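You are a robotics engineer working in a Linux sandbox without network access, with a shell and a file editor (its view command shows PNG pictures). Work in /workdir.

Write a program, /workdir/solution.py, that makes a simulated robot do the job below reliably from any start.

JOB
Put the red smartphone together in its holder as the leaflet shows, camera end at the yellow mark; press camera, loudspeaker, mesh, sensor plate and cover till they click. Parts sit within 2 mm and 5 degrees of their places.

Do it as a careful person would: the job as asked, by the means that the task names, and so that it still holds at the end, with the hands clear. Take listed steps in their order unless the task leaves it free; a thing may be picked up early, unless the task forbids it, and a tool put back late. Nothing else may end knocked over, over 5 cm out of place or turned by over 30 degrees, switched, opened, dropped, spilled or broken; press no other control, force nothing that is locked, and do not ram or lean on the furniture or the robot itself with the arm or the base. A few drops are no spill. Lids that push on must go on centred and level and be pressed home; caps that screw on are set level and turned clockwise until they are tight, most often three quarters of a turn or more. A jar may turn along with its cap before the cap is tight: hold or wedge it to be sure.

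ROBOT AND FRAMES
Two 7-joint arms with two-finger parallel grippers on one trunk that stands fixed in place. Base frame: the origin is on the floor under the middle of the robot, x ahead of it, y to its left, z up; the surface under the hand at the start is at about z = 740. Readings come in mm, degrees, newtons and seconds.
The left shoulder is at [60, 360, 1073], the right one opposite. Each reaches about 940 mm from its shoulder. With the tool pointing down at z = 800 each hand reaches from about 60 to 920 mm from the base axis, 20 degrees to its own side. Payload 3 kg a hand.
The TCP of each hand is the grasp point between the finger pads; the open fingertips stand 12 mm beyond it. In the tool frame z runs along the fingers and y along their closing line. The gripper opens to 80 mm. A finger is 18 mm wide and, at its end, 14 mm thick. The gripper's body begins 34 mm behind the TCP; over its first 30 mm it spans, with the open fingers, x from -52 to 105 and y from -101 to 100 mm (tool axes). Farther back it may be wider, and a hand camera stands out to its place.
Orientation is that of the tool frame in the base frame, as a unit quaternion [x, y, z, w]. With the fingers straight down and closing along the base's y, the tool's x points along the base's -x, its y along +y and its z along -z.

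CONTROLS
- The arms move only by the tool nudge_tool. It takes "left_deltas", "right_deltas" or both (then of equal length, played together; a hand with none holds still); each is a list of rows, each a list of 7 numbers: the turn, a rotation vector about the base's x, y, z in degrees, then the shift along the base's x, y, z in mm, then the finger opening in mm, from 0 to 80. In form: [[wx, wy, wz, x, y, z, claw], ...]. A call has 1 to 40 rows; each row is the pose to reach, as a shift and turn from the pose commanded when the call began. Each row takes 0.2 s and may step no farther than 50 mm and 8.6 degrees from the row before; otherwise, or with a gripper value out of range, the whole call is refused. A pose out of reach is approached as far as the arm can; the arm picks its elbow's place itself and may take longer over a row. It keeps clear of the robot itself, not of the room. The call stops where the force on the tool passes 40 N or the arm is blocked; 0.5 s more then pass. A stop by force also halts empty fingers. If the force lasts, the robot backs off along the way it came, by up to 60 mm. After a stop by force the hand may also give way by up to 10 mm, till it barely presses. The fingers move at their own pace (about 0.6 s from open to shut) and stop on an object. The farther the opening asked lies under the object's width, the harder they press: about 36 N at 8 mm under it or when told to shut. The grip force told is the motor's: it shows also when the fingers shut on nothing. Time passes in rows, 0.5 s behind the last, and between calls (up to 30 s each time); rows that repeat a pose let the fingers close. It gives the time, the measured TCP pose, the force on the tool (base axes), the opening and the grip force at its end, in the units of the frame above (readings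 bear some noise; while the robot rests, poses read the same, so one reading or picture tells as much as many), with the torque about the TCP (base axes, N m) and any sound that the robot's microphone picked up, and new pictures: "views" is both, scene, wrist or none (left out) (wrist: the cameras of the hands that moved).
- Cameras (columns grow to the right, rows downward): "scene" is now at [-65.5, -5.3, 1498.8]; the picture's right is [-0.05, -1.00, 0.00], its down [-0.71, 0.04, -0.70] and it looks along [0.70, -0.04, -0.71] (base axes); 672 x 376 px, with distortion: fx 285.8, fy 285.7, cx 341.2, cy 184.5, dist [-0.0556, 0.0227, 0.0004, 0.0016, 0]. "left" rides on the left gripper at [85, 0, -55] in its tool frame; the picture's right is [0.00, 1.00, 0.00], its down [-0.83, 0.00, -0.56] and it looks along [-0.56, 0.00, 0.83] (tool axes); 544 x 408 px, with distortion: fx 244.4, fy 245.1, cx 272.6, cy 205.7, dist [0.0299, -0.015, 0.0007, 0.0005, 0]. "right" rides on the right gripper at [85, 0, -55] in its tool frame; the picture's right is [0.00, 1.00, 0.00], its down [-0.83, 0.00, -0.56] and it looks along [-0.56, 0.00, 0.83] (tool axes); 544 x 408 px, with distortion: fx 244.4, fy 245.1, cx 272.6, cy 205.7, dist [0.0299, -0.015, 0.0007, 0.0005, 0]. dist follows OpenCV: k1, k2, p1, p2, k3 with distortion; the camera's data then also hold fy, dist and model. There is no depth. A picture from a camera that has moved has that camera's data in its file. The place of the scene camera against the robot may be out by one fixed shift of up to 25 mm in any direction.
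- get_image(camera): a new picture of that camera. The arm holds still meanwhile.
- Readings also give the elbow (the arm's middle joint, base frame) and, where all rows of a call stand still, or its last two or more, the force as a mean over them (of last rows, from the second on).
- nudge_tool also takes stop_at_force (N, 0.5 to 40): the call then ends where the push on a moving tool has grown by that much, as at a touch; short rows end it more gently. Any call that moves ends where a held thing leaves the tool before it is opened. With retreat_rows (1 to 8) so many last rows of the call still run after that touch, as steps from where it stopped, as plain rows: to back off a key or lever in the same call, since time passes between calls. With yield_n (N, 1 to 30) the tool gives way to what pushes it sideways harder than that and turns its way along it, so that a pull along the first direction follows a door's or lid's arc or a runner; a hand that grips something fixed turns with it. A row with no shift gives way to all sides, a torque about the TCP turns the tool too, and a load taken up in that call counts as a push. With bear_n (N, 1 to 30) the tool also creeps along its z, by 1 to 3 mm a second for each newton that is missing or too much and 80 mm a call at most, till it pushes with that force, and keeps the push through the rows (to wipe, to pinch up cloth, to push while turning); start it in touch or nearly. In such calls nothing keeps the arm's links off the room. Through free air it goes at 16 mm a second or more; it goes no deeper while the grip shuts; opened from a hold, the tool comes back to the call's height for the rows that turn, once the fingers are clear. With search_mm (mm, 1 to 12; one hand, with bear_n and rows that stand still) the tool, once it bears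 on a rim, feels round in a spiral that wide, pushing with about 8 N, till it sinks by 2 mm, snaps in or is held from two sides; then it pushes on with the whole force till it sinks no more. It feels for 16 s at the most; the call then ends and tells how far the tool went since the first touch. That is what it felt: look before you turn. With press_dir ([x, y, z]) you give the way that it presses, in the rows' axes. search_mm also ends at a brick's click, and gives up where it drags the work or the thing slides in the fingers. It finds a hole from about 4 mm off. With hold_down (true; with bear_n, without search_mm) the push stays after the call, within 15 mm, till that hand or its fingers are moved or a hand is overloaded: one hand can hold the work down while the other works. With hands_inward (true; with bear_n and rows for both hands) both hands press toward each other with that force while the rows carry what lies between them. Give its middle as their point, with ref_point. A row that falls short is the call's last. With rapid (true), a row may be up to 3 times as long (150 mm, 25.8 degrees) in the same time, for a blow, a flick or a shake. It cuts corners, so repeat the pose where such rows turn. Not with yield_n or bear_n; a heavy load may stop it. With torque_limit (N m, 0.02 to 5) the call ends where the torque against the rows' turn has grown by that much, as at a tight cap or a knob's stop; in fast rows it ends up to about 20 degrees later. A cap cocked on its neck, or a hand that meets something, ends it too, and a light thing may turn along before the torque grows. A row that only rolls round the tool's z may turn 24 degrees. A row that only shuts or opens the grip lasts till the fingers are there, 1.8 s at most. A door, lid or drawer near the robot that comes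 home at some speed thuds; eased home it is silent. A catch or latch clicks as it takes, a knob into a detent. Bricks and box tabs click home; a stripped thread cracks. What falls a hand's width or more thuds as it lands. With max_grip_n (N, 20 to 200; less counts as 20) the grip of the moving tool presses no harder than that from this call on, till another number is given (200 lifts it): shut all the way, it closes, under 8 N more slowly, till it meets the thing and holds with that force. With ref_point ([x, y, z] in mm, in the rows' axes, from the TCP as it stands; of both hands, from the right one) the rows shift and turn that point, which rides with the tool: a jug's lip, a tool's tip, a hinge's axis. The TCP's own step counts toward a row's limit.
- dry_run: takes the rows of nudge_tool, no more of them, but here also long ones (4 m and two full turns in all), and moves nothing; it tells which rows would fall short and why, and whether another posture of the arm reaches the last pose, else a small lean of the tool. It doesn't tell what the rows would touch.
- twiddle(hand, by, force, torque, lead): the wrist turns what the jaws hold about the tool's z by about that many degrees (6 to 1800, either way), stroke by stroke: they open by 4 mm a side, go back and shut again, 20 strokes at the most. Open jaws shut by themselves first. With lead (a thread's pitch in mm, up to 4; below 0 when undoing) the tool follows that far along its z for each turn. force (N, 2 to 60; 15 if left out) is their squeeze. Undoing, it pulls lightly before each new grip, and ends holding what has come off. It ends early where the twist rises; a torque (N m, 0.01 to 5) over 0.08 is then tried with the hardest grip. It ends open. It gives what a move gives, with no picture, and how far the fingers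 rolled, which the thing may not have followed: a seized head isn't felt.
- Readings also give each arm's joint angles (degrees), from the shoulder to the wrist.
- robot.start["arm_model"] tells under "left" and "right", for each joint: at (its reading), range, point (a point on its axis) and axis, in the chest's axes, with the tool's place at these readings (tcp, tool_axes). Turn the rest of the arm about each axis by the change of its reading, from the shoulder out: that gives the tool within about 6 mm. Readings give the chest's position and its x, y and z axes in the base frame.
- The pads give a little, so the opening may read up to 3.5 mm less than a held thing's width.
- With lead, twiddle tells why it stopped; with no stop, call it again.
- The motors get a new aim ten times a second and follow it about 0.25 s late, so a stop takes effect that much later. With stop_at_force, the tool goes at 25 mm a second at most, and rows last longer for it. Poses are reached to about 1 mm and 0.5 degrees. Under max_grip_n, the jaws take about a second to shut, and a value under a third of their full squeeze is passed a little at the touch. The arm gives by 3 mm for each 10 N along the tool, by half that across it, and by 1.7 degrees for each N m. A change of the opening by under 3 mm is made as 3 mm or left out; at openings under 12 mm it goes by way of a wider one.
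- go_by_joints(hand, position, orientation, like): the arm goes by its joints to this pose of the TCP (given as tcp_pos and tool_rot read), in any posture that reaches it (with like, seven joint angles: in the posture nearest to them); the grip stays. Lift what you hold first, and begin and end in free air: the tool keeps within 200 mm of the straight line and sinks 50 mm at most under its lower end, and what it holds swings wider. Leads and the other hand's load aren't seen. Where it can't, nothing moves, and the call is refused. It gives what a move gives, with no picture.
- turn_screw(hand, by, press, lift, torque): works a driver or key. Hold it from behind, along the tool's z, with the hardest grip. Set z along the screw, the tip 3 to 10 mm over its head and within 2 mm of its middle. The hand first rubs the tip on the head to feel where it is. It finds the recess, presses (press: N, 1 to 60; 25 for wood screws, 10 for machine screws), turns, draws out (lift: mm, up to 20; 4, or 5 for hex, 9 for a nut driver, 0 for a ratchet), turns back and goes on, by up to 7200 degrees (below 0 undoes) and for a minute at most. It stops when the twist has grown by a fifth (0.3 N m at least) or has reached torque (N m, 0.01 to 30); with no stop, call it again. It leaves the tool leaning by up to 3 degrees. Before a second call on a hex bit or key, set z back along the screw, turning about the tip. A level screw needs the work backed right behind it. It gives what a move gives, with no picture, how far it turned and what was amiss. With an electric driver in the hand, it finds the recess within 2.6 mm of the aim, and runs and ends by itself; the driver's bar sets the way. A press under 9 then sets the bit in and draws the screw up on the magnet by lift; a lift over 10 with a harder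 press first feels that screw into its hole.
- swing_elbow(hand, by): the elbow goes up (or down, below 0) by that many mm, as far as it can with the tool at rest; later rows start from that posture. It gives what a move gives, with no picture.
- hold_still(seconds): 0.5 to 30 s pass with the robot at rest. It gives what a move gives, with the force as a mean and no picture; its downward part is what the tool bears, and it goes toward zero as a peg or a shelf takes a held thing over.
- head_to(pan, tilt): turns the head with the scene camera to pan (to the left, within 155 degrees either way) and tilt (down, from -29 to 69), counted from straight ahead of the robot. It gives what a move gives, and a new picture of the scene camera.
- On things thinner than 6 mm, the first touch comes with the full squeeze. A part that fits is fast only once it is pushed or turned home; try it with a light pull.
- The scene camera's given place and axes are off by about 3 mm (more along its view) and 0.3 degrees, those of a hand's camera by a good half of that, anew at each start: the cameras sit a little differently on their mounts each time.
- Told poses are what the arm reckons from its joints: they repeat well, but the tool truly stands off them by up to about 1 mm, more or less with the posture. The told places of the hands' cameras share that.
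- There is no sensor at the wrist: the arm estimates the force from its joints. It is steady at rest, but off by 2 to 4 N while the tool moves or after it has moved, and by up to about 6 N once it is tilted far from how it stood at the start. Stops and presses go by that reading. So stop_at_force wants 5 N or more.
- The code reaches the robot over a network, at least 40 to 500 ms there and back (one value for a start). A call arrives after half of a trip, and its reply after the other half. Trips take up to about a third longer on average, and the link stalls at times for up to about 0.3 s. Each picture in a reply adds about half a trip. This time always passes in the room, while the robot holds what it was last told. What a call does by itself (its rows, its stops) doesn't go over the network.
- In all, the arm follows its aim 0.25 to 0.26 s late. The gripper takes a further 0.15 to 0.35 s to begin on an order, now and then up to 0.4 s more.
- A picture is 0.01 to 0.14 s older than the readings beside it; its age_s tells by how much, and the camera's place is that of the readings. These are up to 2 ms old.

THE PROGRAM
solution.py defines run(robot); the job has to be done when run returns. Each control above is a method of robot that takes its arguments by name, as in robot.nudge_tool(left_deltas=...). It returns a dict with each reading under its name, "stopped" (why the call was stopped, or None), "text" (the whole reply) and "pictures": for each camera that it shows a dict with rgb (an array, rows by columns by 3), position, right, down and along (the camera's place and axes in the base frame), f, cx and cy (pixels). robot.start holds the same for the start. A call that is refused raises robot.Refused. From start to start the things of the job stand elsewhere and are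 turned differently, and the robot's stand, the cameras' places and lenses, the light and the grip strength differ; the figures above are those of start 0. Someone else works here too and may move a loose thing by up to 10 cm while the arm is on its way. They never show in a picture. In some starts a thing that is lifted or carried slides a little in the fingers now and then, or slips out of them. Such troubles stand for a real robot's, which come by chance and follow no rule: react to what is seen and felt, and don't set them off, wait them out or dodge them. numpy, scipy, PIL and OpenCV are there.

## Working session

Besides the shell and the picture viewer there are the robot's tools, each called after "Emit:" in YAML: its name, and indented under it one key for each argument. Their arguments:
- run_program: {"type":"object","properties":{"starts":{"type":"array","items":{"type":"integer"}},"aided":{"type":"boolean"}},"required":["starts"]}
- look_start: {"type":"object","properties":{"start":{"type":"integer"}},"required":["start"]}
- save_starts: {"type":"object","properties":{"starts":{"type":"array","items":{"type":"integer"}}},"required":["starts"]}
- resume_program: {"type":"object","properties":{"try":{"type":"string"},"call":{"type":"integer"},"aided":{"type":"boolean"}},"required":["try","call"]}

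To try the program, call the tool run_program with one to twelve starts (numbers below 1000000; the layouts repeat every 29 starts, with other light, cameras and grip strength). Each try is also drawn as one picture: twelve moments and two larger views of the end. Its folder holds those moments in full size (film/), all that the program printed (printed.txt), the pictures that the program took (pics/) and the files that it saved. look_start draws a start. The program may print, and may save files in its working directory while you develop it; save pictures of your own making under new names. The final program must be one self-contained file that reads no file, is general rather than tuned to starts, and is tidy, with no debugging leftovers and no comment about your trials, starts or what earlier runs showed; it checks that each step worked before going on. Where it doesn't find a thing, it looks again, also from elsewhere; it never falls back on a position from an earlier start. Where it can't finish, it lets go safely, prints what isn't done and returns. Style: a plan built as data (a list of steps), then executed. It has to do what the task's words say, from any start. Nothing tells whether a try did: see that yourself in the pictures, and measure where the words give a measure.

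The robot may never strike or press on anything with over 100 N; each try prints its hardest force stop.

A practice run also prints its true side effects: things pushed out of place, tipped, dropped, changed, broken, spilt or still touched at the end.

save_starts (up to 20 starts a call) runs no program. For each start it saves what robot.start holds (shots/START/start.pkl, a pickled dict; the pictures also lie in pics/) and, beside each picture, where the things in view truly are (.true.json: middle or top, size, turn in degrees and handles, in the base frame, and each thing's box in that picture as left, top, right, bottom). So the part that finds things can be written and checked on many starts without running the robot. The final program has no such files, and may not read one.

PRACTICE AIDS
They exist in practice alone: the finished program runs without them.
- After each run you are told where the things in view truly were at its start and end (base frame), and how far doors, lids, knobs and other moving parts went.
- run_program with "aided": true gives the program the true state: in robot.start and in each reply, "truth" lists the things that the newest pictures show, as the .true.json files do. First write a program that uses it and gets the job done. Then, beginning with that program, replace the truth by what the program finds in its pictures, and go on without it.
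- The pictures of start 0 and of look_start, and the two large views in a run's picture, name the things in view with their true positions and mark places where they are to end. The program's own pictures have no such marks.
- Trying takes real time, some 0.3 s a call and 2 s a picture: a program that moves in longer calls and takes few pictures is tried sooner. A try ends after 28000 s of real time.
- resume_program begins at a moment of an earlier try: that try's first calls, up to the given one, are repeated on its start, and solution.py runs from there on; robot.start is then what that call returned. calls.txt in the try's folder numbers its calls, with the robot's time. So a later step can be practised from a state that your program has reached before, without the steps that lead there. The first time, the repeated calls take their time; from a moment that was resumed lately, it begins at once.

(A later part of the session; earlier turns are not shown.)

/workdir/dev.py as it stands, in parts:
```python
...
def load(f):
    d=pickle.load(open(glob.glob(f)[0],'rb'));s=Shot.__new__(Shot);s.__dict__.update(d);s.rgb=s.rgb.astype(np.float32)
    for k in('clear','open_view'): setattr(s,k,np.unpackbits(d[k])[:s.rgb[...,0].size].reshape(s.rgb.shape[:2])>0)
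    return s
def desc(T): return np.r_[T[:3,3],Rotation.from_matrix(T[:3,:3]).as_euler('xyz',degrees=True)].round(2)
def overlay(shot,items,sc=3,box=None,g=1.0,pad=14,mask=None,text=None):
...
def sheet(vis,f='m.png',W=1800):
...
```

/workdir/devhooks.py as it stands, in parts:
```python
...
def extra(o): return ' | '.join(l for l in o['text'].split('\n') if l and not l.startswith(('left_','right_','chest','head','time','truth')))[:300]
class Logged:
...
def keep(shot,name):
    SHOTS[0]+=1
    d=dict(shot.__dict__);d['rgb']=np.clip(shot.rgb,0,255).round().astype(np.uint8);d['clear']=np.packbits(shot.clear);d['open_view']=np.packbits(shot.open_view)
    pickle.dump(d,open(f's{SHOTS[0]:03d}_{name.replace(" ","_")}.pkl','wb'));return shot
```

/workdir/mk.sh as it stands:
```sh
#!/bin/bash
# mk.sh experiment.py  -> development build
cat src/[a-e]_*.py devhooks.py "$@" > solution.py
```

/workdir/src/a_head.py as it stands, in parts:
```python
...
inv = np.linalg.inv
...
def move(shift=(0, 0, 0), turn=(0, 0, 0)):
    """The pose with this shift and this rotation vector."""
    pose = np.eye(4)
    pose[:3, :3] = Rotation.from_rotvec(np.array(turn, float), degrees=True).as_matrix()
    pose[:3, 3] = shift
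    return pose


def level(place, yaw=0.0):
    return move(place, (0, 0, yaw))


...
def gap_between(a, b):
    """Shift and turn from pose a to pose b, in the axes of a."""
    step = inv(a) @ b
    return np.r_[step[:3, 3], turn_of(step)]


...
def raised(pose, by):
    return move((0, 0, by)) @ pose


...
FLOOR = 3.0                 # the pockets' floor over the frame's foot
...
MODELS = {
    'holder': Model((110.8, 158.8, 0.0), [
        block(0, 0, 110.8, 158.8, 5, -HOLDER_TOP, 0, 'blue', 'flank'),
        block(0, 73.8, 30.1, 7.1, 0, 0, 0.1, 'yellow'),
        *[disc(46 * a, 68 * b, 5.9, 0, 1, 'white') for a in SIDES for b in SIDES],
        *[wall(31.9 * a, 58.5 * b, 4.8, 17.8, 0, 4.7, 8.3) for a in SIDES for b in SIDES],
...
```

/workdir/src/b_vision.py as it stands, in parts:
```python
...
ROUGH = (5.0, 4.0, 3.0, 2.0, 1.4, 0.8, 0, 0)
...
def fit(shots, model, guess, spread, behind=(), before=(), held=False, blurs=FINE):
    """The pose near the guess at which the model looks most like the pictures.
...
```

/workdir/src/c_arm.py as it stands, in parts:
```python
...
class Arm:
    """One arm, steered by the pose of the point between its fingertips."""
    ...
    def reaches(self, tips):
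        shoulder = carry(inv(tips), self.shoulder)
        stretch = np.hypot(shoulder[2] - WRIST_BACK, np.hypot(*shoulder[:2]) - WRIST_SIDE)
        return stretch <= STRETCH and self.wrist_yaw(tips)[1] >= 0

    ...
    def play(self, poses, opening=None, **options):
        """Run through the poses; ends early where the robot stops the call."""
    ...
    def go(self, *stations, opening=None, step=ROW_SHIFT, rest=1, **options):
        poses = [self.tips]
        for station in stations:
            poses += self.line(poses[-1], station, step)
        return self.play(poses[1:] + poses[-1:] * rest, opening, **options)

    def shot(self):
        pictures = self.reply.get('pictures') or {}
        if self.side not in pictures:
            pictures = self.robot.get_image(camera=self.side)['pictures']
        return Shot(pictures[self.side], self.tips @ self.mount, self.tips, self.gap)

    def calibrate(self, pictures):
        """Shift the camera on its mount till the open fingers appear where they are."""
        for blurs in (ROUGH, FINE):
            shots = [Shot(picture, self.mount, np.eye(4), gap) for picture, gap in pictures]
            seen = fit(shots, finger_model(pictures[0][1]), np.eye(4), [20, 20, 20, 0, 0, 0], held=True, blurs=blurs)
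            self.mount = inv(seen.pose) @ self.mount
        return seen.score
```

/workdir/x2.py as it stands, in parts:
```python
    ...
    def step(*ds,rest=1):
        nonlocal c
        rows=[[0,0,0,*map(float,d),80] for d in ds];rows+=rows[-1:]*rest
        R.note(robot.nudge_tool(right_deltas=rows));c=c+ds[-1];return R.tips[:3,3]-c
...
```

```bash
cd /workdir && cat >> src/c_arm.py <<'E'

    def creep(self, target, push=3.0):
        """Go down to the target in steps just over the arm's dead band; ends where the hand meets something."""
        free = None
        while (height := self.tips[2, 3] - target[2, 3]) > 0.5:
            left = max(height - CREEP, 0) if height > 1.8 * CREEP else min(height - CREEP, 0)
            self.play([raised(target, left)])
            free = self.force[2] if free is None else min(free, self.force[2])
            if self.force[2] - free > push or self.reply['stopped']:
                return False
        return True
E
sed -i 's/^ROW_SHIFT, ROW_TURN = .*/&\nCREEP = 1.1                         # the arm takes no new aim for a step under 1 mm/' src/c_arm.py
cat > x3.py <<'E'
Step=namedtuple('Step','part seat across offset height hinge press')
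PLAN=[Step('frame',(0,0,0),True,0,-0.7,0,False),
 Step('camera',(-13.7,52.3,FLOOR),False,6.7,1.8,7,True),
 Step('earpiece',(6.8,52.3,FLOOR),False,0,1.8,7,False),
 Step('motor',(20.5,52.3,FLOOR),False,1.8,2.8,7,False),
 Step('loudspeaker',(13.7,-49.6,FLOOR),False,-6.7,1.6,0,True),
 Step('mesh',(13.7,-53.75,FLOOR+4),False,-3,1.2,0,True),
 Step('port board',(-13.4,-49.6,FLOOR),False,6,1.6,0,False),
 Step('main board',(0,32.1,FLOOR),True,0,1.4,0,False),
 Step('sensor plate',(0,32.1,FLOOR+3.5),True,0,-1,0,True),
 Step('battery',(0,-9.7,FLOOR),True,0,2,0,False),
 Step('cover',(0,0,1.6),True,0,2,0,True)]
TN={'frame':'compact phone frame','camera':'twin camera','earpiece':'earpiece','motor':'vibration motor','loudspeaker':'loudspeaker','mesh':'slotted speaker mesh','port board':'charging port board','main board':'small main board','sensor plate':'fingerprint sensor plate','battery':'compact battery','cover':'compact back cover'}
def tr(robot,n):
    t=robot.truth[TN[n]];return t['centre'],t['yaw'],t['tilt'],t['foot_top_z']
def guess(robot,n):
    c,yaw,_,ft=tr(robot,n);return level((c[0],c[1],ft[0]+(2 if n=='sensor plate' else 0)),yaw)
def look(arm,name,*st,**kw):
    arm.go(*st,views='wrist',**kw);return keep(arm.shot(),name)
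def over(arm,T,z):
    for d in (55,45,35,25,15,0):
        P=T@move((d,0,0));P[2,3]=z
        if arm.reaches(P): return P
    return P
def do(robot,arm,step,W):
    m=MODELS[step.part];n=step.part
    yaw=90 if step.across else (180 if arm.side=='right' else 0)
    G=level((0,step.offset,step.height) if step.across else (step.offset,0,step.height),yaw)
    w=m.size[0 if step.across else 1]
    P=guess(robot,n);arm.go(raised(arm.tips,max(0,790-arm.tips[2,3])),raised(P@G,40),opening=min(80,w+16))
    A=look(arm,n+'_A',over(arm,P@G,773));F=fit([A],m,P,[3,3,.5,0,0,8],blurs=ROUGH);P=F.pose
    B=look(arm,n+'_B',raised(P@G,12));F=fit([A,B],m,P,[2,2,2,0,0,3]);P=F.pose;print('\n',n,'lies',desc(P),round(F.score,2))
    arm.go(raised(P@G,4));ok=arm.creep(P@G);print(' at grip',ok,gap_between(P@G,arm.tips))
    T0=arm.tips
    arm.go(arm.tips,opening=0,rest=6,max_grip_n=20,views='wrist');C=keep(arm.shot(),n+'_C');print(' gap',arm.gap,arm.reply[arm.side+'_finger_force'],arm.force)
    held=inv(T0)@P;sp=[.3,1.5,.15,2,.5,.5] if step.across else [1.5,.3,.15,.5,2,.5]
    F=fit([C],m,arm.tips@held,sp,held=True);print(' C',gap_between(inv(G),inv(arm.tips)@F.pose),round(F.score,2));held=inv(arm.tips)@F.pose
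    base,bm=(W['holder'],MODELS['holder']) if n=='frame' else (W['frame'],MODELS['frame'])
    hinge=move((0,-m.size[1]/2,0))@move(turn=(step.hinge,0,0))@move((0,m.size[1]/2,0))
    def target(base): return base@move(step.seat)@hinge@inv(held)
    arm.go(raised(arm.tips,5),step=2.5,rest=0)
    up=arm.tips.copy();up[2,3]=778
    D=look(arm,n+'_D',up,over(arm,target(base),778))
    F=fit([D],m,arm.tips@held,sp,held=True);print(' D',gap_between(inv(G),inv(arm.tips)@F.pose),round(F.score,2),arm.gap)
    def phone(shots):
        before=[(MODELS[k],v) for k,v in W.items() if k not in('holder','frame')]+[(m,s.tips@held) for s in shots]
        F=fit(shots,bm,base,[2,2,2,.5,.5,2],behind=[] if n=='frame' else [(MODELS['holder'],W['holder'])],before=before);print(' base',desc(F.pose),round(F.score,2));return F.pose
    base=phone([D]);h=11 if n in('frame','cover') else 7
    E=look(arm,n+'_E',raised(target(base),h+8),raised(target(base),h));phone([E]);base=phone([D,E])
    scen=[(MODELS[k],v) for k,v in W.items()]
    F=fit([E],m,arm.tips@held,sp,held=True,behind=scen);held=inv(arm.tips)@F.pose;print(' E',gap_between(inv(G),held),round(F.score,2),arm.gap)
    if n!='frame':
        for k in W:
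            if k not in('holder','frame'): W[k]=base@inv(W['frame'])@W[k]
    W['holder' if n=='frame' else 'frame']=base
    T=raised(target(base),1.0 if n=='frame' else .5);ok=arm.creep(T);print(' placed',ok,gap_between(base@move(step.seat)@hinge,arm.tips@held),arm.force,extra(arm.reply)[60:])
    arm.go(arm.tips,opening=w+4,rest=5,views='wrist');keep(arm.shot(),n+'_R');print(' ',extra(arm.reply)[60:])
    def check(tag,T):
        S=[look(arm,n+tag+'1',raised(T,12),opening=arm.opening),look(arm,n+tag+'2',over(arm,T,776),opening=80)]
        F=fit(S,m,base@move(step.seat),[2,2,2,10,10,5],behind=[(MODELS[k],v) for k,v in W.items() if k!=n]);print(' sits',gap_between(base@move(step.seat),F.pose),round(F.score,2),tr(robot,n));W[n]=F.pose
    check('_F',T)
    if step.press:
        Q=base@move(step.seat)@level((0,0,m.size[2]),90)
        if n=='camera': Q=Q@move(turn=(0,-10,0))@move((8.3,0,0))
        arm.go(raised(Q,15),raised(Q,6),opening=0,rest=3)
        for k in range(22):
            arm.play([move((0,0,-1.2))@arm.tips]*2);print('  ',round(arm.tips[2,3]-Q[2,3],1),arm.force[2],extra(arm.reply)[66:],end=';')
            if arm.force[2]>27 or arm.reply['stopped']:break
        print();arm.go(raised(Q,20));check('_G',T)
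def run(robot):
    robot=Logged(robot)
    L,R=Arm(robot,'left'),Arm(robot,'right')
    W={'holder':level((747.5,-30.4,752),-90)}
    L.go(level((700,100,850)),views='wrist');print('cal',L.calibrate([(L.reply['pictures']['left'],L.gap)]),desc(L.mount))
    do(robot,L,PLAN[0],W);L.go(raised(L.tips,60),level((600,330,950)))
    R.go(level((700,-100,850)),views='wrist');print('cal',R.calibrate([(R.reply['pictures']['right'],R.gap)]),desc(R.mount))
    for s in PLAN[1:-1]: do(robot,R,s,W)
    R.go(raised(R.tips,60),level((600,-330,950)))
    do(robot,L,PLAN[-1],W);L.go(raised(L.tips,60),level((600,330,950)))
E
./mk.sh x3.py
```

```text
(no output)
```

Emit:
run_program:
  starts: [0]
  aided: true

```text
start 0: the program ran to its end; ended at 460 s after 351 calls; force stops 0; side effects: none; picture: runs/009_start0/film.png
truly, at the start (base frame, mm): compact phone frame middle [814.0, 185.0, 752.0], turned -95.0 degrees; earpiece middle [643.0, -254.0, 752.0], turned -87.0 degrees; vibration motor middle [593.0, -254.0, 752.0], turned -93.0 degrees; charging port board middle [695.0, -254.0, 752.0], turned -93.0 degrees; small main board middle [801.0, -255.0, 752.0], turned -88.0 degrees; compact battery middle [785.0, -173.0, 753.0], turned -92.0 degrees; twin camera middle [711.0, -172.0, 753.0], turned -94.0 degrees; loudspeaker middle [655.0, -172.0, 752.0], turned -87.0 degrees; slotted speaker mesh middle [599.0, -172.0, 751.0], turned -90.0 degrees; fingerprint sensor plate middle [747.0, -255.0, 750.0], turned -92.0 degrees; compact back cover middle [630.0, 78.0, 745.0], turned 35.0 degrees; new small screen middle [640.0, -370.0, 752.0], turned -90.0 degrees; parts mat middle [728.0, -370.0, 745.0], turned -90.0 degrees; parts mat middle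 [695.0, -214.0, 745.0], turned -90.0 degrees; keypad middle [712.0, -505.0, 762.0], turned -90.0 degrees; front cover middle [738.0, -505.0, 760.0], turned -90.0 degrees
truly, at the end (base frame, mm): compact phone frame middle [748.0, -30.0, 754.0], turned -90.0 degrees; compact back cover middle [748.0, -30.0, 759.0], turned -90.0 degrees; new small screen middle [640.0, -370.0, 752.0], turned -90.0 degrees; parts mat middle [728.0, -370.0, 745.0], turned -90.0 degrees; parts mat middle [695.0, -214.0, 745.0], turned -90.0 degrees; keypad middle [712.0, -505.0, 762.0], turned -90.0 degrees; front cover middle [738.0, -505.0, 760.0], turned -90.0 degrees; screen clip middle [764.0, -505.0, 761.0], turned -90.0 degrees; cracked small screen middle [764.0, -505.0, 760.0], turned -90.0 degrees; parts mat middle [809.0, 141.0, 745.0], turned -97.0 degrees; red scrap tray middle [738.0, -635.0, 751.0], turned -90.0 degrees

 C [ 0.04  0.58  0.48  0.88 -0.23 -0.32] 0.74
 D [ 0.08 -0.04  0.66  0.52 -0.28 -0.83] 0.59 50.8
 base [747.32 -30.05 752.62  -0.18  -0.   -90.3 ] 0.6
 base [747.34 -30.32 752.59   0.47  -0.06 -90.26] 0.5
 base [747.36 -30.21 752.65   0.46  -0.14 -90.26] 0.5
 E [ 0.03  0.61  0.43  1.77 -0.17 -0.49] 0.56 50.8
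 placed True [ 0.1  -0.04  0.51 -0.07 -0.03 -0.12] [ 0.2 -0.7  0.3] 0.0]
  0.0]
 sits [-0.08 -1.48  1.49 -0.07  0.14 -0.38] 0.72 ([779.0, -31.0, 761.0], -90.0, 0, [758.0, 763.0])
   4.5 -0.8 ;   3.3 -0.4 ;   2.1 -0.8 ;   1.6 0.2 ;   1.4 1.7 ;   1.3 3.4 ;   1.2 4.5 ;   1.1 6.2 ;   0.9 9.1 ;   0.8 10.4 ;   0.5 11.5 ;   0.5 12.9 ;   -0.5 13.3  heard: snap;   -0.5 14.6 ;   -0.6 17.6 ;   -0.6 18.9 ;   -0.6 20.6 ;   -0.7 22.3 ;   -0.7 24.1 ;   -0.7 24.8 ;   -0.8 28.3 ;
 sits [ 0.41 -0.1  -1.06  2.32 -0.4  -0.02] 0.68 ([779.0, -31.0, 760.0], -90.0, 0, [757.0, 762.0])

 battery lies [ 784.55 -173.    749.27    0.      0.    -92.12] 0.58
 at grip True [-0.67 -0.2  -0.17  0.11  0.12 -0.06]
 gap 50.4 17.9 [ 1.1  0.2 -2.6]
 C [ 0.08  0.99  0.47  0.88 -0.26  0.16] 0.47
 D [ 0.18  1.48  0.41  0.24 -0.3  -0.03] 0.38 50.4
 base [746.9  -30.37 752.35   0.28   0.02 -89.97] 0.62
 base [746.31 -30.17 751.16  -1.6    0.33 -89.87] 0.47
 base [746.89 -30.33 751.86  -0.1    0.42 -89.99] 0.63
 E [ 0.13  0.9   0.39  0.8  -0.14  0.05] 0.44 50.4
 placed True [-0.5  -0.13  0.71  0.32 -0.22 -0.07] [ 0.7  1.4 -1.9] 0.0]
  0.0]
 sits [-0.33  0.05 -0.2   0.24 -0.28 -0.17] 0.46 ([738.0, -30.0, 758.0], -90.0, 0, [755.0, 761.0])

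 cover lies [630.65  78.23 739.86   0.     0.    34.99] 0.16
 at grip True [-0.21  0.09  0.34  0.    0.   -0.17]
 gap 57.6 17.8 [ 0.3 -1.1  0. ]
 C [ 0.13 -0.   -0.36  0.34  0.05  0.03] 0.07
 D [ 0.01  0.32 -0.51  0.29  0.56  0.2 ] 0.15 57.6
 base [746.9  -30.01 752.58  -0.32   0.77 -89.71] 0.31
 base [747.97 -30.17 750.75   0.69   0.8  -89.74] 0.37
 base [747.93 -30.07 750.71   0.68   0.77 -89.64] 0.36
 E [ 0.04  0.39 -0.52  0.07  0.12  0.13] 0.67 57.6
 placed False [-0.06  0.01  2.48  0.2   0.03  0.  ] [-1.8  0.3  1.7] .0]
  .0]
 sits [-0.12  0.09  2.28 -0.62 -0.73 -0.03] 0.63 ([748.0, -30.0, 760.0], -90.0, 0, [755.0, 765.0])
   4.8 -0.8 ;   3.7 -0.3 ;   3.1 -0.2 ;   2.9 2.6 ;   2.8 4.4 ;   2.8 6.3 ;   2.7 8.1 ;   2.6 9.9 ;   2.6 11.6 ;   2.5 13.5 ;   2.4 17.1 ;   2.4 18.9 ;   2.3 20.5 ;   1.3 20.2 heard: snap;   1.3 22.1 ;   1.3 23.8 ;   1.2 27.0 ;   1.2 28.8 ;
 sits [-0.1  -0.52  1.27 -0.77 -0.63 -0.14] 0.6 ([748.0, -30.0, 759.0], -90.0, 0, [754.0, 764.0])
```

```bash
cd /workdir; cat runs/009_start0/printed.txt | sed 's/  */ /g'
```

```text
cal 0.5307664198580109 [-85.32 0.18 70.45 145.76 -0.1 90.06]

 frame lies [813.88 185.14 749.58 0. 0. -94.5 ] 0.76
 at grip True [-0.01 -0.07 -0.08 -0.1 -0.35 0.02]
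 gap 57.2 17.8 [ 0.6 0.3 -0.3]
 C [ 0.01 0.22 1.06 -0.61 0.26 0.02] 0.67
 D [ 0.01 0.25 1.04 -0.62 0.29 0.03] 0.59 57.2
 base [747.91 -29.8 752.26 -0.05 0.04 -89.89] 0.16
 base [747.85 -29.88 751.86 -0.14 0.1 -89.92] 0.22
 base [747.87 -29.81 751.97 -0.11 0.02 -89.91] 0.17
 E [ 0. 0.24 1.03 -0.63 0.27 0.03] 0.79 57.2
 placed False [ 0.29 -0.09 1.76 -0.3 0.24 -0.29] [-0.2 -0.5 4.5] 0]
 0]
 sits [ 0.4 -0.31 0.99 0. -0.1 -0.19] 0.68 ([748.0, -30.0, 754.0], -90.0, 0, [752.0, 757.0])
cal 0.5730764381122151 [-86.18 -2.3 69.88 145.7 -0.1 90.11]

 camera lies [ 710.68 -171.69 749.42 0. 0. -93.83] 0.77
 at grip True [ 0.16 0.46 -0.62 0.07 0.41 -0.14]
 gap 12.0 20.7 [ 2.1 1. -1.6]
 C [-0.7 0.02 0.99 -0.55 0.91 0.11] 0.64
 D [-0.42 -0.02 1.17 -0.92 1.16 -0.15] 0.69 12.0
 base [747.34 -30.16 752.03 -0.26 0.1 -89.97] 0.85
 base [747.51 -30.06 752.62 -0.35 0.09 -89.95] 0.78
 base [747.51 -30.37 752.62 -0.23 -0.06 -90.01] 0.72
 E [-0.72 0.01 0.92 -0.65 0.94 -0.16] 0.84 12.0
 placed True [-1.16 0.21 0.89 -0.04 -0.06 -0.18] [ 1.1 4.4 -0.9] 0.0]
 0.0]
 sits [ 3.96 -1.08 5.16 -0.48 -1.97 -0.43] 0.74 ([800.0, -16.0, 760.0], -91.0, 0, [756.0, 763.0])
 4.3 0.3 ; 3.7 0.4 ; 3.6 2.2 ; 3.5 3.8 ; 3.4 5.1 ; 3.3 6.4 ; 3.2 9.0 ; 3.2 10.4 ; 3.1 11.4 ; 3.0 13.1 ; 2.9 14.2 ; 2.0 15.0 heard: snap; 1.9 17.0 ; 1.8 20.7 ; 1.8 22.6 ; 1.7 24.1 ; 1.7 25.7 ; 1.7 27.2 ;
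 sits [ 1. -0.5 1.46 2.11 -0.43 0.48] 0.78 ([800.0, -16.0, 759.0], -91.0, 0, [755.0, 762.0])

 earpiece lies [ 642.07 -253.91 750.35 0. 0. -87.06] 0.73
 at grip True [ 0.23 -0.25 0.35 0.01 0.32 -0.51]
 gap 12.0 20.5 [ 0.4 0.7 -0.2]
 C [-0.91 0.05 -0.62 -0.58 0.66 0.09] 0.53
 D [-1.61 0.02 -1.21 -0.97 1.45 -0.25] 0.75 12.0
 base [746.51 -30.05 751.91 -0.27 -0.11 -89.8 ] 0.83
 base [746.95 -30.04 752.71 -0.18 0.01 -89.9 ] 0.82
 base [746.92 -30.49 752.72 -0.07 -0.54 -89.92] 0.73
 E [-1.46 0.07 -1.15 -0.49 0.91 -0.02] 0.8 12.0
 placed True [ 0.23 0.34 0.3 -0.45 -0.35 -0.07] [0.5 0.5 0.5] 0.0]
 0.0]
 sits [ 1.98 -0.04 0.68 -0.16 -9.83 0.53] 0.85 ([800.0, -39.0, 759.0], -90.0, 11, [755.0, 762.0])

 motor lies [ 592.08 -253.78 750.38 0. 0. -93.09] 0.7
 at grip True [ 0.65 0.08 0.12 -0.15 -0.33 0.33]
 gap 12.0 19.7 [0.4 1.1 1. ]
 C [-0.74 0.05 -0.19 -0.27 1.62 -0.5 ] 0.54
 D [-0.69 0.06 -0.18 -0.25 0.59 -0.47] 0.39 12.0
 base [746.71 -30.33 752.32 -0.38 -0.06 -89.82] 0.84
 base [746.79 -29.61 752.93 -0.09 0.1 -89.96] 0.83
 base [747.28 -31.1 753.61 0.23 -0.77 -90.11] 0.7
 E [-0.7 0.03 -0.18 -0.55 1.58 -0.7 ] 0.5 12.0
 placed True [-0.06 0.4 -0.48 -0.4 -0.27 0.2 ] [ 0.2 1.3 -0.7] 0.0]
 0.0]
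 sits [ 0.96 -0.82 -0.6 -1.7 -9.11 -0.74] 0.69 ([799.0, -52.0, 759.0], -93.0, 12, [755.0, 762.0])

 loudspeaker lies [ 654.62 -172.16 749.79 0. 0. -87.07] 0.72
 at grip True [ 0.45 -0.91 0.11 -0.32 0.33 0.07]
 gap 17.2 17.3 [-0.2 0.1 -1. ]
 C [-1.37 -0.01 -0.08 -1.41 2.87 0.37] 0.45
 D [-2.38 -0.1 -0.67 -3.62 -0.62 0.53] 0.3 17.2
 base [747.02 -29.74 751.92 -0.27 -0.13 -89.82] 0.72
 base [746.65 -29.57 752.42 -0.17 0.04 -89.8 ] 0.71
 base [746.74 -29.81 752.4 -0.38 -0.2 -89.82] 0.67
 E [-1.48 -0.08 -0.06 -1.9 3.38 0.15] 0.52 17.2
 placed True [-0.51 0.09 0.95 -0.08 -0.32 0.35] [-0.9 0.3 -1.2] 0.0]
 0.0]
 sits [ 0.65 -0.03 0.39 -0.13 -0.1 0.35] 0.67 ([698.0, -44.0, 759.0], -90.0, 0, [756.0, 761.0])
 4.5 -0.8 ; 3.5 -0.3 ; 2.5 -0.8 ; 1.8 -0.4 ; 1.6 1.5 ; 1.5 3.7 ; 1.4 5.3 ; 1.3 8.4 ; 1.1 10.2 ; 1.0 12.0 ; 0.9 13.5 ; 0.8 15.1 ; -0.1 15.9 heard: snap; -0.2 17.7 ; -0.2 21.5 ; 0.0 23.4 ; -0.1 24.9 ; -0.1 26.7 ; -0.1 28.5 ;
 sits [ 0.75 0.24 -0.14 1.55 -1.74 -0.15] 0.56 ([698.0, -44.0, 758.0], -90.0, 0, [755.0, 760.0])

 mesh lies [ 598.76 -171.73 749.98 0. 0. -90.13] 0.88
 at grip True [ 0.33 0.4 -0.98 -0.32 -0. 0.13]
 gap 4.8 20.7 [ 0.3 -0.6 -1.8]
 C [ 0.22 -0.06 0.92 -0.17 4.43 0.28] 0.01
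 D [ 0.44 -0.04 0.83 -0.17 3.28 1.26] 0.16 4.8
 base [747.27 -30.15 752.12 -0.33 0.05 -89.75] 0.81
 base [746.62 -30.17 752.32 -0.35 0.05 -89.64] 0.82
 base [747.17 -30.16 752.23 -0.43 0.03 -89.69] 0.77
 E [ 1.24 -0.15 0.75 -0.08 10.95 0.67] 0.1 4.8
 placed False [ 0.03 0.5 1.98 -0.01 -0.28 0.08] [-2.5 -0.4 1.6] 0.0]
 0.0]
 sits [-0.99 0.43 -0.15 12.95 -0.79 -7.56] 0.54 ([694.0, -44.0, 762.0], -98.0, 0, [760.0, 763.0])
 5.0 -0.5 ; 3.7 0.0 ; 2.4 0.0 ; 1.2 0.2 ; 0.7 1.3 ; 0.3 3.8 ; 0.2 5.7 ; 0.1 6.8 ; -0.0 8.7 ; -0.1 10.3 ; -0.0 12.0 ; -0.8 14.0 heard: snap; -0.9 16.6 ; -0.9 18.3 ; -1.0 20.3 ; -1.0 22.1 ; -1.1 24.2 ; -1.1 27.9 ;
 sits [ 0.13 0.08 0.27 8.98 -3.04 -7.26] 0.62 ([694.0, -44.0, 761.0], -97.0, 0, [759.0, 762.0])

 port board lies [ 694.16 -254.03 749.96 0. 0. -93.16] 0.72
 at grip True [-0.29 0.22 -0.56 0. 0. 0.25]
 gap 17.2 17.2 [ 0. 2. -1.]
 C [-2.04 0.09 0.39 -2.48 0.24 -1.11] 0.63
 D [-2.1 -0.04 0.16 -4.55 0.56 -1.26] 0.54 17.2
 base [747.31 -30.17 752.05 -0.23 0.07 -89.85] 0.77
 base [746.85 -29.83 752.31 -0.21 0.12 -89.83] 0.8
 base [746.99 -30.21 752.52 -0.5 -0.09 -89.81] 0.74
 E [-2.17 0. 0.32 -3.89 1.07 -0.74] 0.72 17.2
 placed False [-0.01 0.08 2.07 0.02 0.18 -0.04] [2.8 0.9 1.6] 0.0]
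 0.0]
 sits [ 1.78 -0.34 0.32 0.45 -3.65 1.06] 0.6 ([698.0, -19.0, 758.0], -89.0, 4, [755.0, 761.0])

 main board lies [ 800.4 -254.77 749.36 0. 0. -88.25] 0.62
 at grip True [-0.14 0.23 -0.16 -0.23 0.23 -0.15]
 gap 47.2 17.4 [ 0.3 1.1 -0.3]
 C [ 0.18 0.63 0.04 0.88 1.93 -0.13] 0.59
 D [ 0.19 0.4 0.18 1.52 2.33 -0.33] 0.41 47.2
 base [746.71 -30.48 751.94 -0.2 0.06 -89.95] 0.59
 base [746.91 -30.88 751.86 -0.23 0.12 -89.98] 0.49
 base [746.86 -30.74 751.78 -0.22 0.03 -89.95] 0.48
 E [ 0.17 0.55 -0.01 0.81 2.54 0.12] 0.55 47.2
 placed False [ 0.14 0.43 1.74 -0.01 0.45 0.06] [0.2 1.2 3.9] 0.0]
 0.0]
 sits [-0.39 1.03 0.83 0.71 0.32 -0.09] 0.67 ([780.0, -30.0, 757.0], -90.0, 0, [755.0, 759.0])

 sensor plate lies [ 745.98 -254.74 749.62 0. 0. -92.38] 0.8
 at grip True [-0.03 0.49 -0.42 -0.23 0.11 -0.02]
 gap 50.8 17.5 [0.5 0.6 0.2]
 C [ 0.04 0.58 0.48 0.88 -0.23 -0.32] 0.74
 D [ 0.08 -0.04 0.66 0.52 -0.28 -0.83] 0.59 50.8
 base [747.32 -30.05 752.62 -0.18 -0. -90.3 ] 0.6
 base [747.34 -30.32 752.59 0.47 -0.06 -90.26] 0.5
 base [747.36 -30.21 752.65 0.46 -0.14 -90.26] 0.5
 E [ 0.03 0.61 0.43 1.77 -0.17 -0.49] 0.56 50.8
 placed True [ 0.1 -0.04 0.51 -0.07 -0.03 -0.12] [ 0.2 -0.7 0.3] 0.0]
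 0.0]
 sits [-0.08 -1.48 1.49 -0.07 0.14 -0.38] 0.72 ([779.0, -31.0, 761.0], -90.0, 0, [758.0, 763.0])
 4.5 -0.8 ; 3.3 -0.4 ; 2.1 -0.8 ; 1.6 0.2 ; 1.4 1.7 ; 1.3 3.4 ; 1.2 4.5 ; 1.1 6.2 ; 0.9 9.1 ; 0.8 10.4 ; 0.5 11.5 ; 0.5 12.9 ; -0.5 13.3 heard: snap; -0.5 14.6 ; -0.6 17.6 ; -0.6 18.9 ; -0.6 20.6 ; -0.7 22.3 ; -0.7 24.1 ; -0.7 24.8 ; -0.8 28.3 ;
 sits [ 0.41 -0.1 -1.06 2.32 -0.4 -0.02] 0.68 ([779.0, -31.0, 760.0], -90.0, 0, [757.0, 762.0])

 battery lies [ 784.55 -173. 749.27 0. 0. -92.12] 0.58
 at grip True [-0.67 -0.2 -0.17 0.11 0.12 -0.06]
 gap 50.4 17.9 [ 1.1 0.2 -2.6]
 C [ 0.08 0.99 0.47 0.88 -0.26 0.16] 0.47
 D [ 0.18 1.48 0.41 0.24 -0.3 -0.03] 0.38 50.4
 base [746.9 -30.37 752.35 0.28 0.02 -89.97] 0.62
 base [746.31 -30.17 751.16 -1.6 0.33 -89.87] 0.47
 base [746.89 -30.33 751.86 -0.1 0.42 -89.99] 0.63
 E [ 0.13 0.9 0.39 0.8 -0.14 0.05] 0.44 50.4
 placed True [-0.5 -0.13 0.71 0.32 -0.22 -0.07] [ 0.7 1.4 -1.9] 0.0]
 0.0]
 sits [-0.33 0.05 -0.2 0.24 -0.28 -0.17] 0.46 ([738.0, -30.0, 758.0], -90.0, 0, [755.0, 761.0])

 cover lies [630.65 78.23 739.86 0. 0. 34.99] 0.16
 at grip True [-0.21 0.09 0.34 0. 0. -0.17]
 gap 57.6 17.8 [ 0.3 -1.1 0. ]
 C [ 0.13 -0. -0.36 0.34 0.05 0.03] 0.07
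 D [ 0.01 0.32 -0.51 0.29 0.56 0.2 ] 0.15 57.6
 base [746.9 -30.01 752.58 -0.32 0.77 -89.71] 0.31
 base [747.97 -30.17 750.75 0.69 0.8 -89.74] 0.37
 base [747.93 -30.07 750.71 0.68 0.77 -89.64] 0.36
 E [ 0.04 0.39 -0.52 0.07 0.12 0.13] 0.67 57.6
 placed False [-0.06 0.01 2.48 0.2 0.03 0. ] [-1.8 0.3 1.7] .0]
 .0]
 sits [-0.12 0.09 2.28 -0.62 -0.73 -0.03] 0.63 ([748.0, -30.0, 760.0], -90.0, 0, [755.0, 765.0])
 4.8 -0.8 ; 3.7 -0.3 ; 3.1 -0.2 ; 2.9 2.6 ; 2.8 4.4 ; 2.8 6.3 ; 2.7 8.1 ; 2.6 9.9 ; 2.6 11.6 ; 2.5 13.5 ; 2.4 17.1 ; 2.4 18.9 ; 2.3 20.5 ; 1.3 20.2 heard: snap; 1.3 22.1 ; 1.3 23.8 ; 1.2 27.0 ; 1.2 28.8 ;
 sits [-0.1 -0.52 1.27 -0.77 -0.63 -0.14] 0.6 ([748.0, -30.0, 759.0], -90.0, 0, [754.0, 764.0])
```

View /workdir/runs/009_start0/film.png

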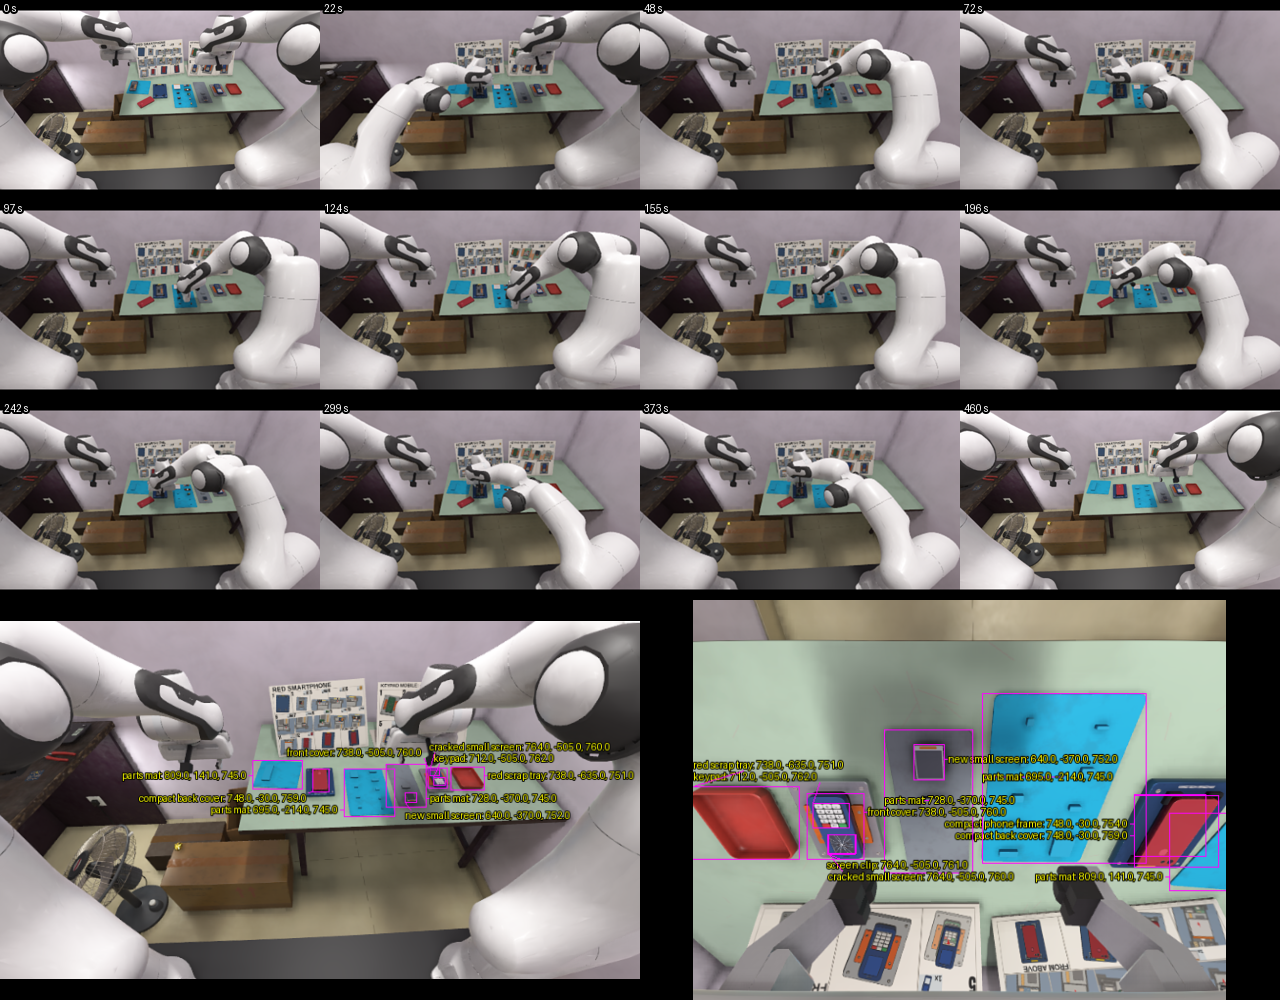

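```bash
cd /workdir && grep -m2 heard runs/009_start0/log.txt | cut -c1-300; cat > v1.py <<'E'
from dev import *
R=sys.argv[1];V=[]
for n in sys.argv[4:]:
    s=load(f'runs/{R}*/s*_{n}.pkl');V.append(overlay(s,[],int(sys.argv[2]),eval(sys.argv[3]),g=1.3,text=n))
sheet(V,W=1500)
E
python3 v1.py 009 3 '(190,220,355,350)' camera_{C,E,R} earpiece_{C,E,R} motor_{C,E,R} mesh_{C,E,R}
```

```text
#61 nudge_tool right t=82.0 real=35/0.3 (2, array([ 0. , -0. ,  0. ,  0. ,  0. , -1.2,  0. ])) {} at [807.8, -16.2, 775.0] F [-3.7, -0.2, 15.0] w 0.0 20.6 right joints allow a turn about the tool's z of: [100.0, -250.0] | heard: snap
#141 nudge_tool right t=185.7 real=77/0.5 (2, array([ 0. , -0. , -0. ,  0. ,  0. , -1.2,  0. ])) {} at [698.6, -42.4, 771.7] F [-3.2, -1.3, 15.9] w 0.0 25.3 right joints allow a turn about the tool's z of: [110.0, -260.0] | heard: snap
```

View /workdir/m.png

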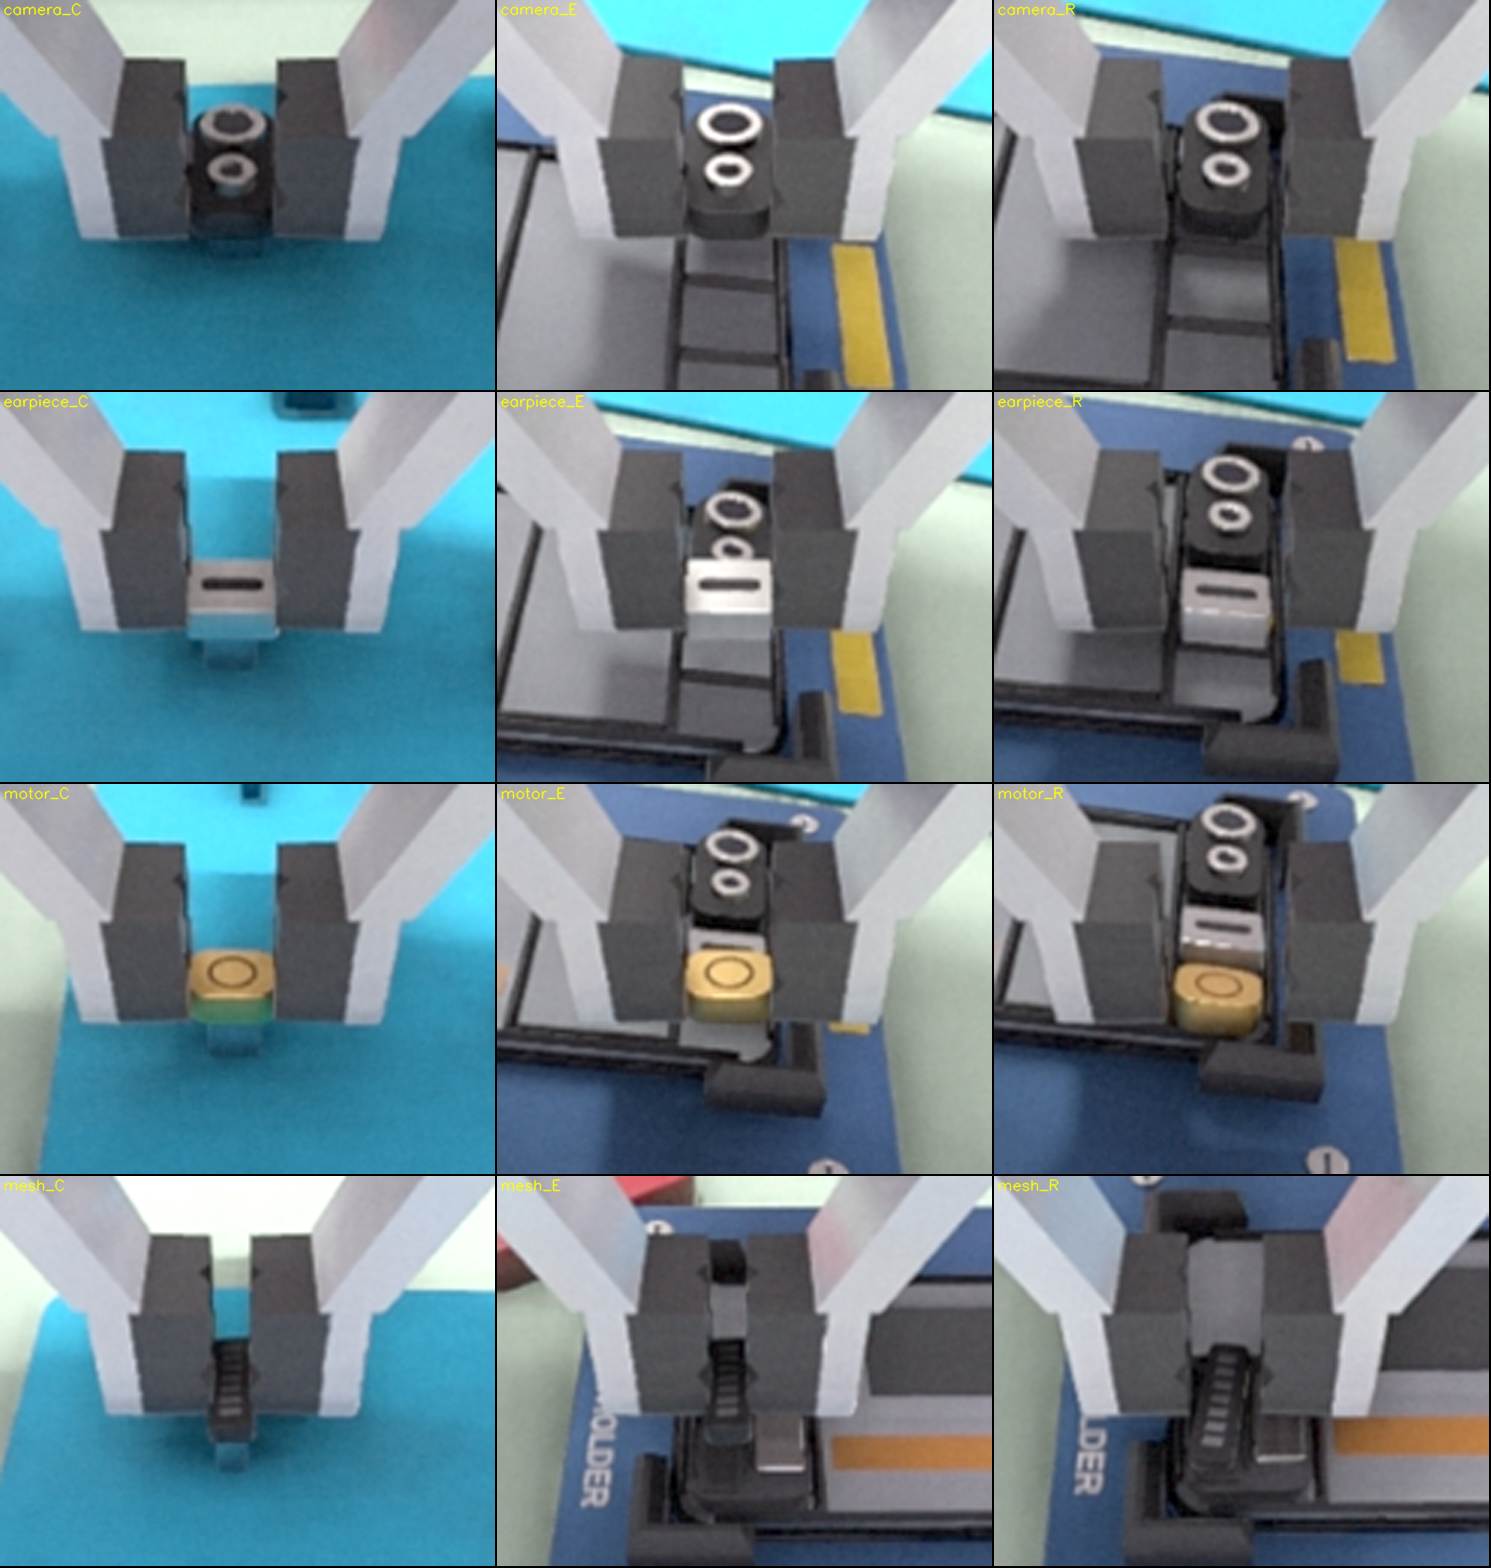

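```bash
cd /workdir && cat > a1.py <<'E'
from dev import *
R='runs/009_start0/'
def L(n): return load(R+'s*_'+n.replace(' ','_')+'.pkl')
true=dict(camera=(710.7,-171.7,-94),earpiece=(642.5,-254,-87),motor=(592.5,-254,-93),loudspeaker=(654.6,-172,-87),mesh=(598.8,-171.7,-90))
true.update({'port board':(694.5,-254,-93),'main board':(800.5,-255,-88),'sensor plate':(746.5,-255,-92),'battery':(784.5,-173,-92)})
V=[]
for n,(x,y,yw) in true.items():
    m=MODELS[n];A,B,C,D,E=[L(n+'_'+k) for k in 'ABCDE'];P=level((x,y,750),yw)
    FA=fit([A],m,P,[3,3,0,0,0,5],blurs=ROUGH);FB=fit([B],m,FA.pose,[3,3,0,0,0,5])
    across=n in('main board','sensor plate','battery');ax=1 if across else 0
    held=inv(C.tips)@FA.pose;sp=[.2,.2,0,0,0,.5];sp[ax]=3
    o=[]
    for s in (C,D,E):
        F=fit([s],m,s.tips@held,sp,held=False);o+=[gap_between(s.tips@held,F.pose)[[ax,1-ax]],round(F.score,2)]
        if s is not D: V.append(overlay(s,[(m,s.tips@held)],4 if not across else 2,text=n))
    V.append(overlay(A,[(m,FA.pose)],3 if not across else 1))
    print(f'{n:13}',desc(FA.pose)[[0,1,5]],round(FA.score,2),'B',gap_between(FA.pose,FB.pose)[[ax,1-ax,5]],'held',held[:3,3],*o)
sheet(V,W=1700)
E
python3 a1.py
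```

```text
camera        [ 710.74 -171.94  -93.89] 0.78 B [ 0.48 -0.25 -0.02] held [ 6.09 -0.44 -0.66] [-0.99 -0.31] 0.76 [-0.92 -0.34] 0.79 [-0.93 -0.34] 0.82
earpiece      [ 642.06 -253.78  -86.9 ] 0.77 B [-0.26 -0.04 -0.61] held [ 0.    0.47 -2.6 ] [-1.11  0.58] 0.6 [-1.    0.56] 0.83 [-0.99  0.54] 0.82
motor         [ 591.95 -253.6   -93.  ] 0.7 B [-0.12  0.31 -0.64] held [ 1.12 -0.1  -3.01] [-1.35 -0.02] 0.53 [-1.34 -0.02] 0.3 [-1.2  -0.01] 0.52
loudspeaker   [ 654.66 -172.23  -87.07] 0.76 B [-0.12 -0.18  0.13] held [-6.83  0.54 -1.74] [-1.75  0.75] 0.41 [-1.78  0.66] 0.31 [-1.64  0.68] 0.4
mesh          [ 598.81 -171.74  -90.04] 0.91 B [ 0.01 -0.11 -0.3 ] held [-3.34 -0.44 -0.2 ] [ 0.45 -0.29] -0.11 [-0.81 -0.22] 0.01 [2.98 0.05] -0.11
port board    [ 694.19 -254.05  -93.06] 0.73 B [ 0.04 -0.1  -0.47] held [ 6.08 -0.39 -0.9 ] [-1.62 -0.13] 0.63 [-1.37 -0.04] 0.65 [-1.66 -0.06] 0.7
main board    [ 800.14 -254.84  -88.12] 0.56 B [-0.44 -0.09 -0.34] held [-0.36 -0.65 -1.1 ] [ 0.6 -0.4] 0.54 [ 0.4  -0.35] 0.38 [ 0.64 -0.32] 0.38
sensor plate  [ 745.85 -254.85  -92.28] 0.88 B [-0.2  -0.55 -0.41] held [-0.33 -0.12  2.  ] [ 0.18 -0.01] 0.76 [-0.22 -0.02] 0.67 [ 0.11 -0.02] 0.49
battery       [ 783.7  -173.02  -92.03] 0.4 B [ 0.32 -0.1  -0.29] held [-0.18  0.14 -1.2 ] [1.02 0.26] 0.46 [1.19 0.26] 0.39 [0.56 0.33] 0.33
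```

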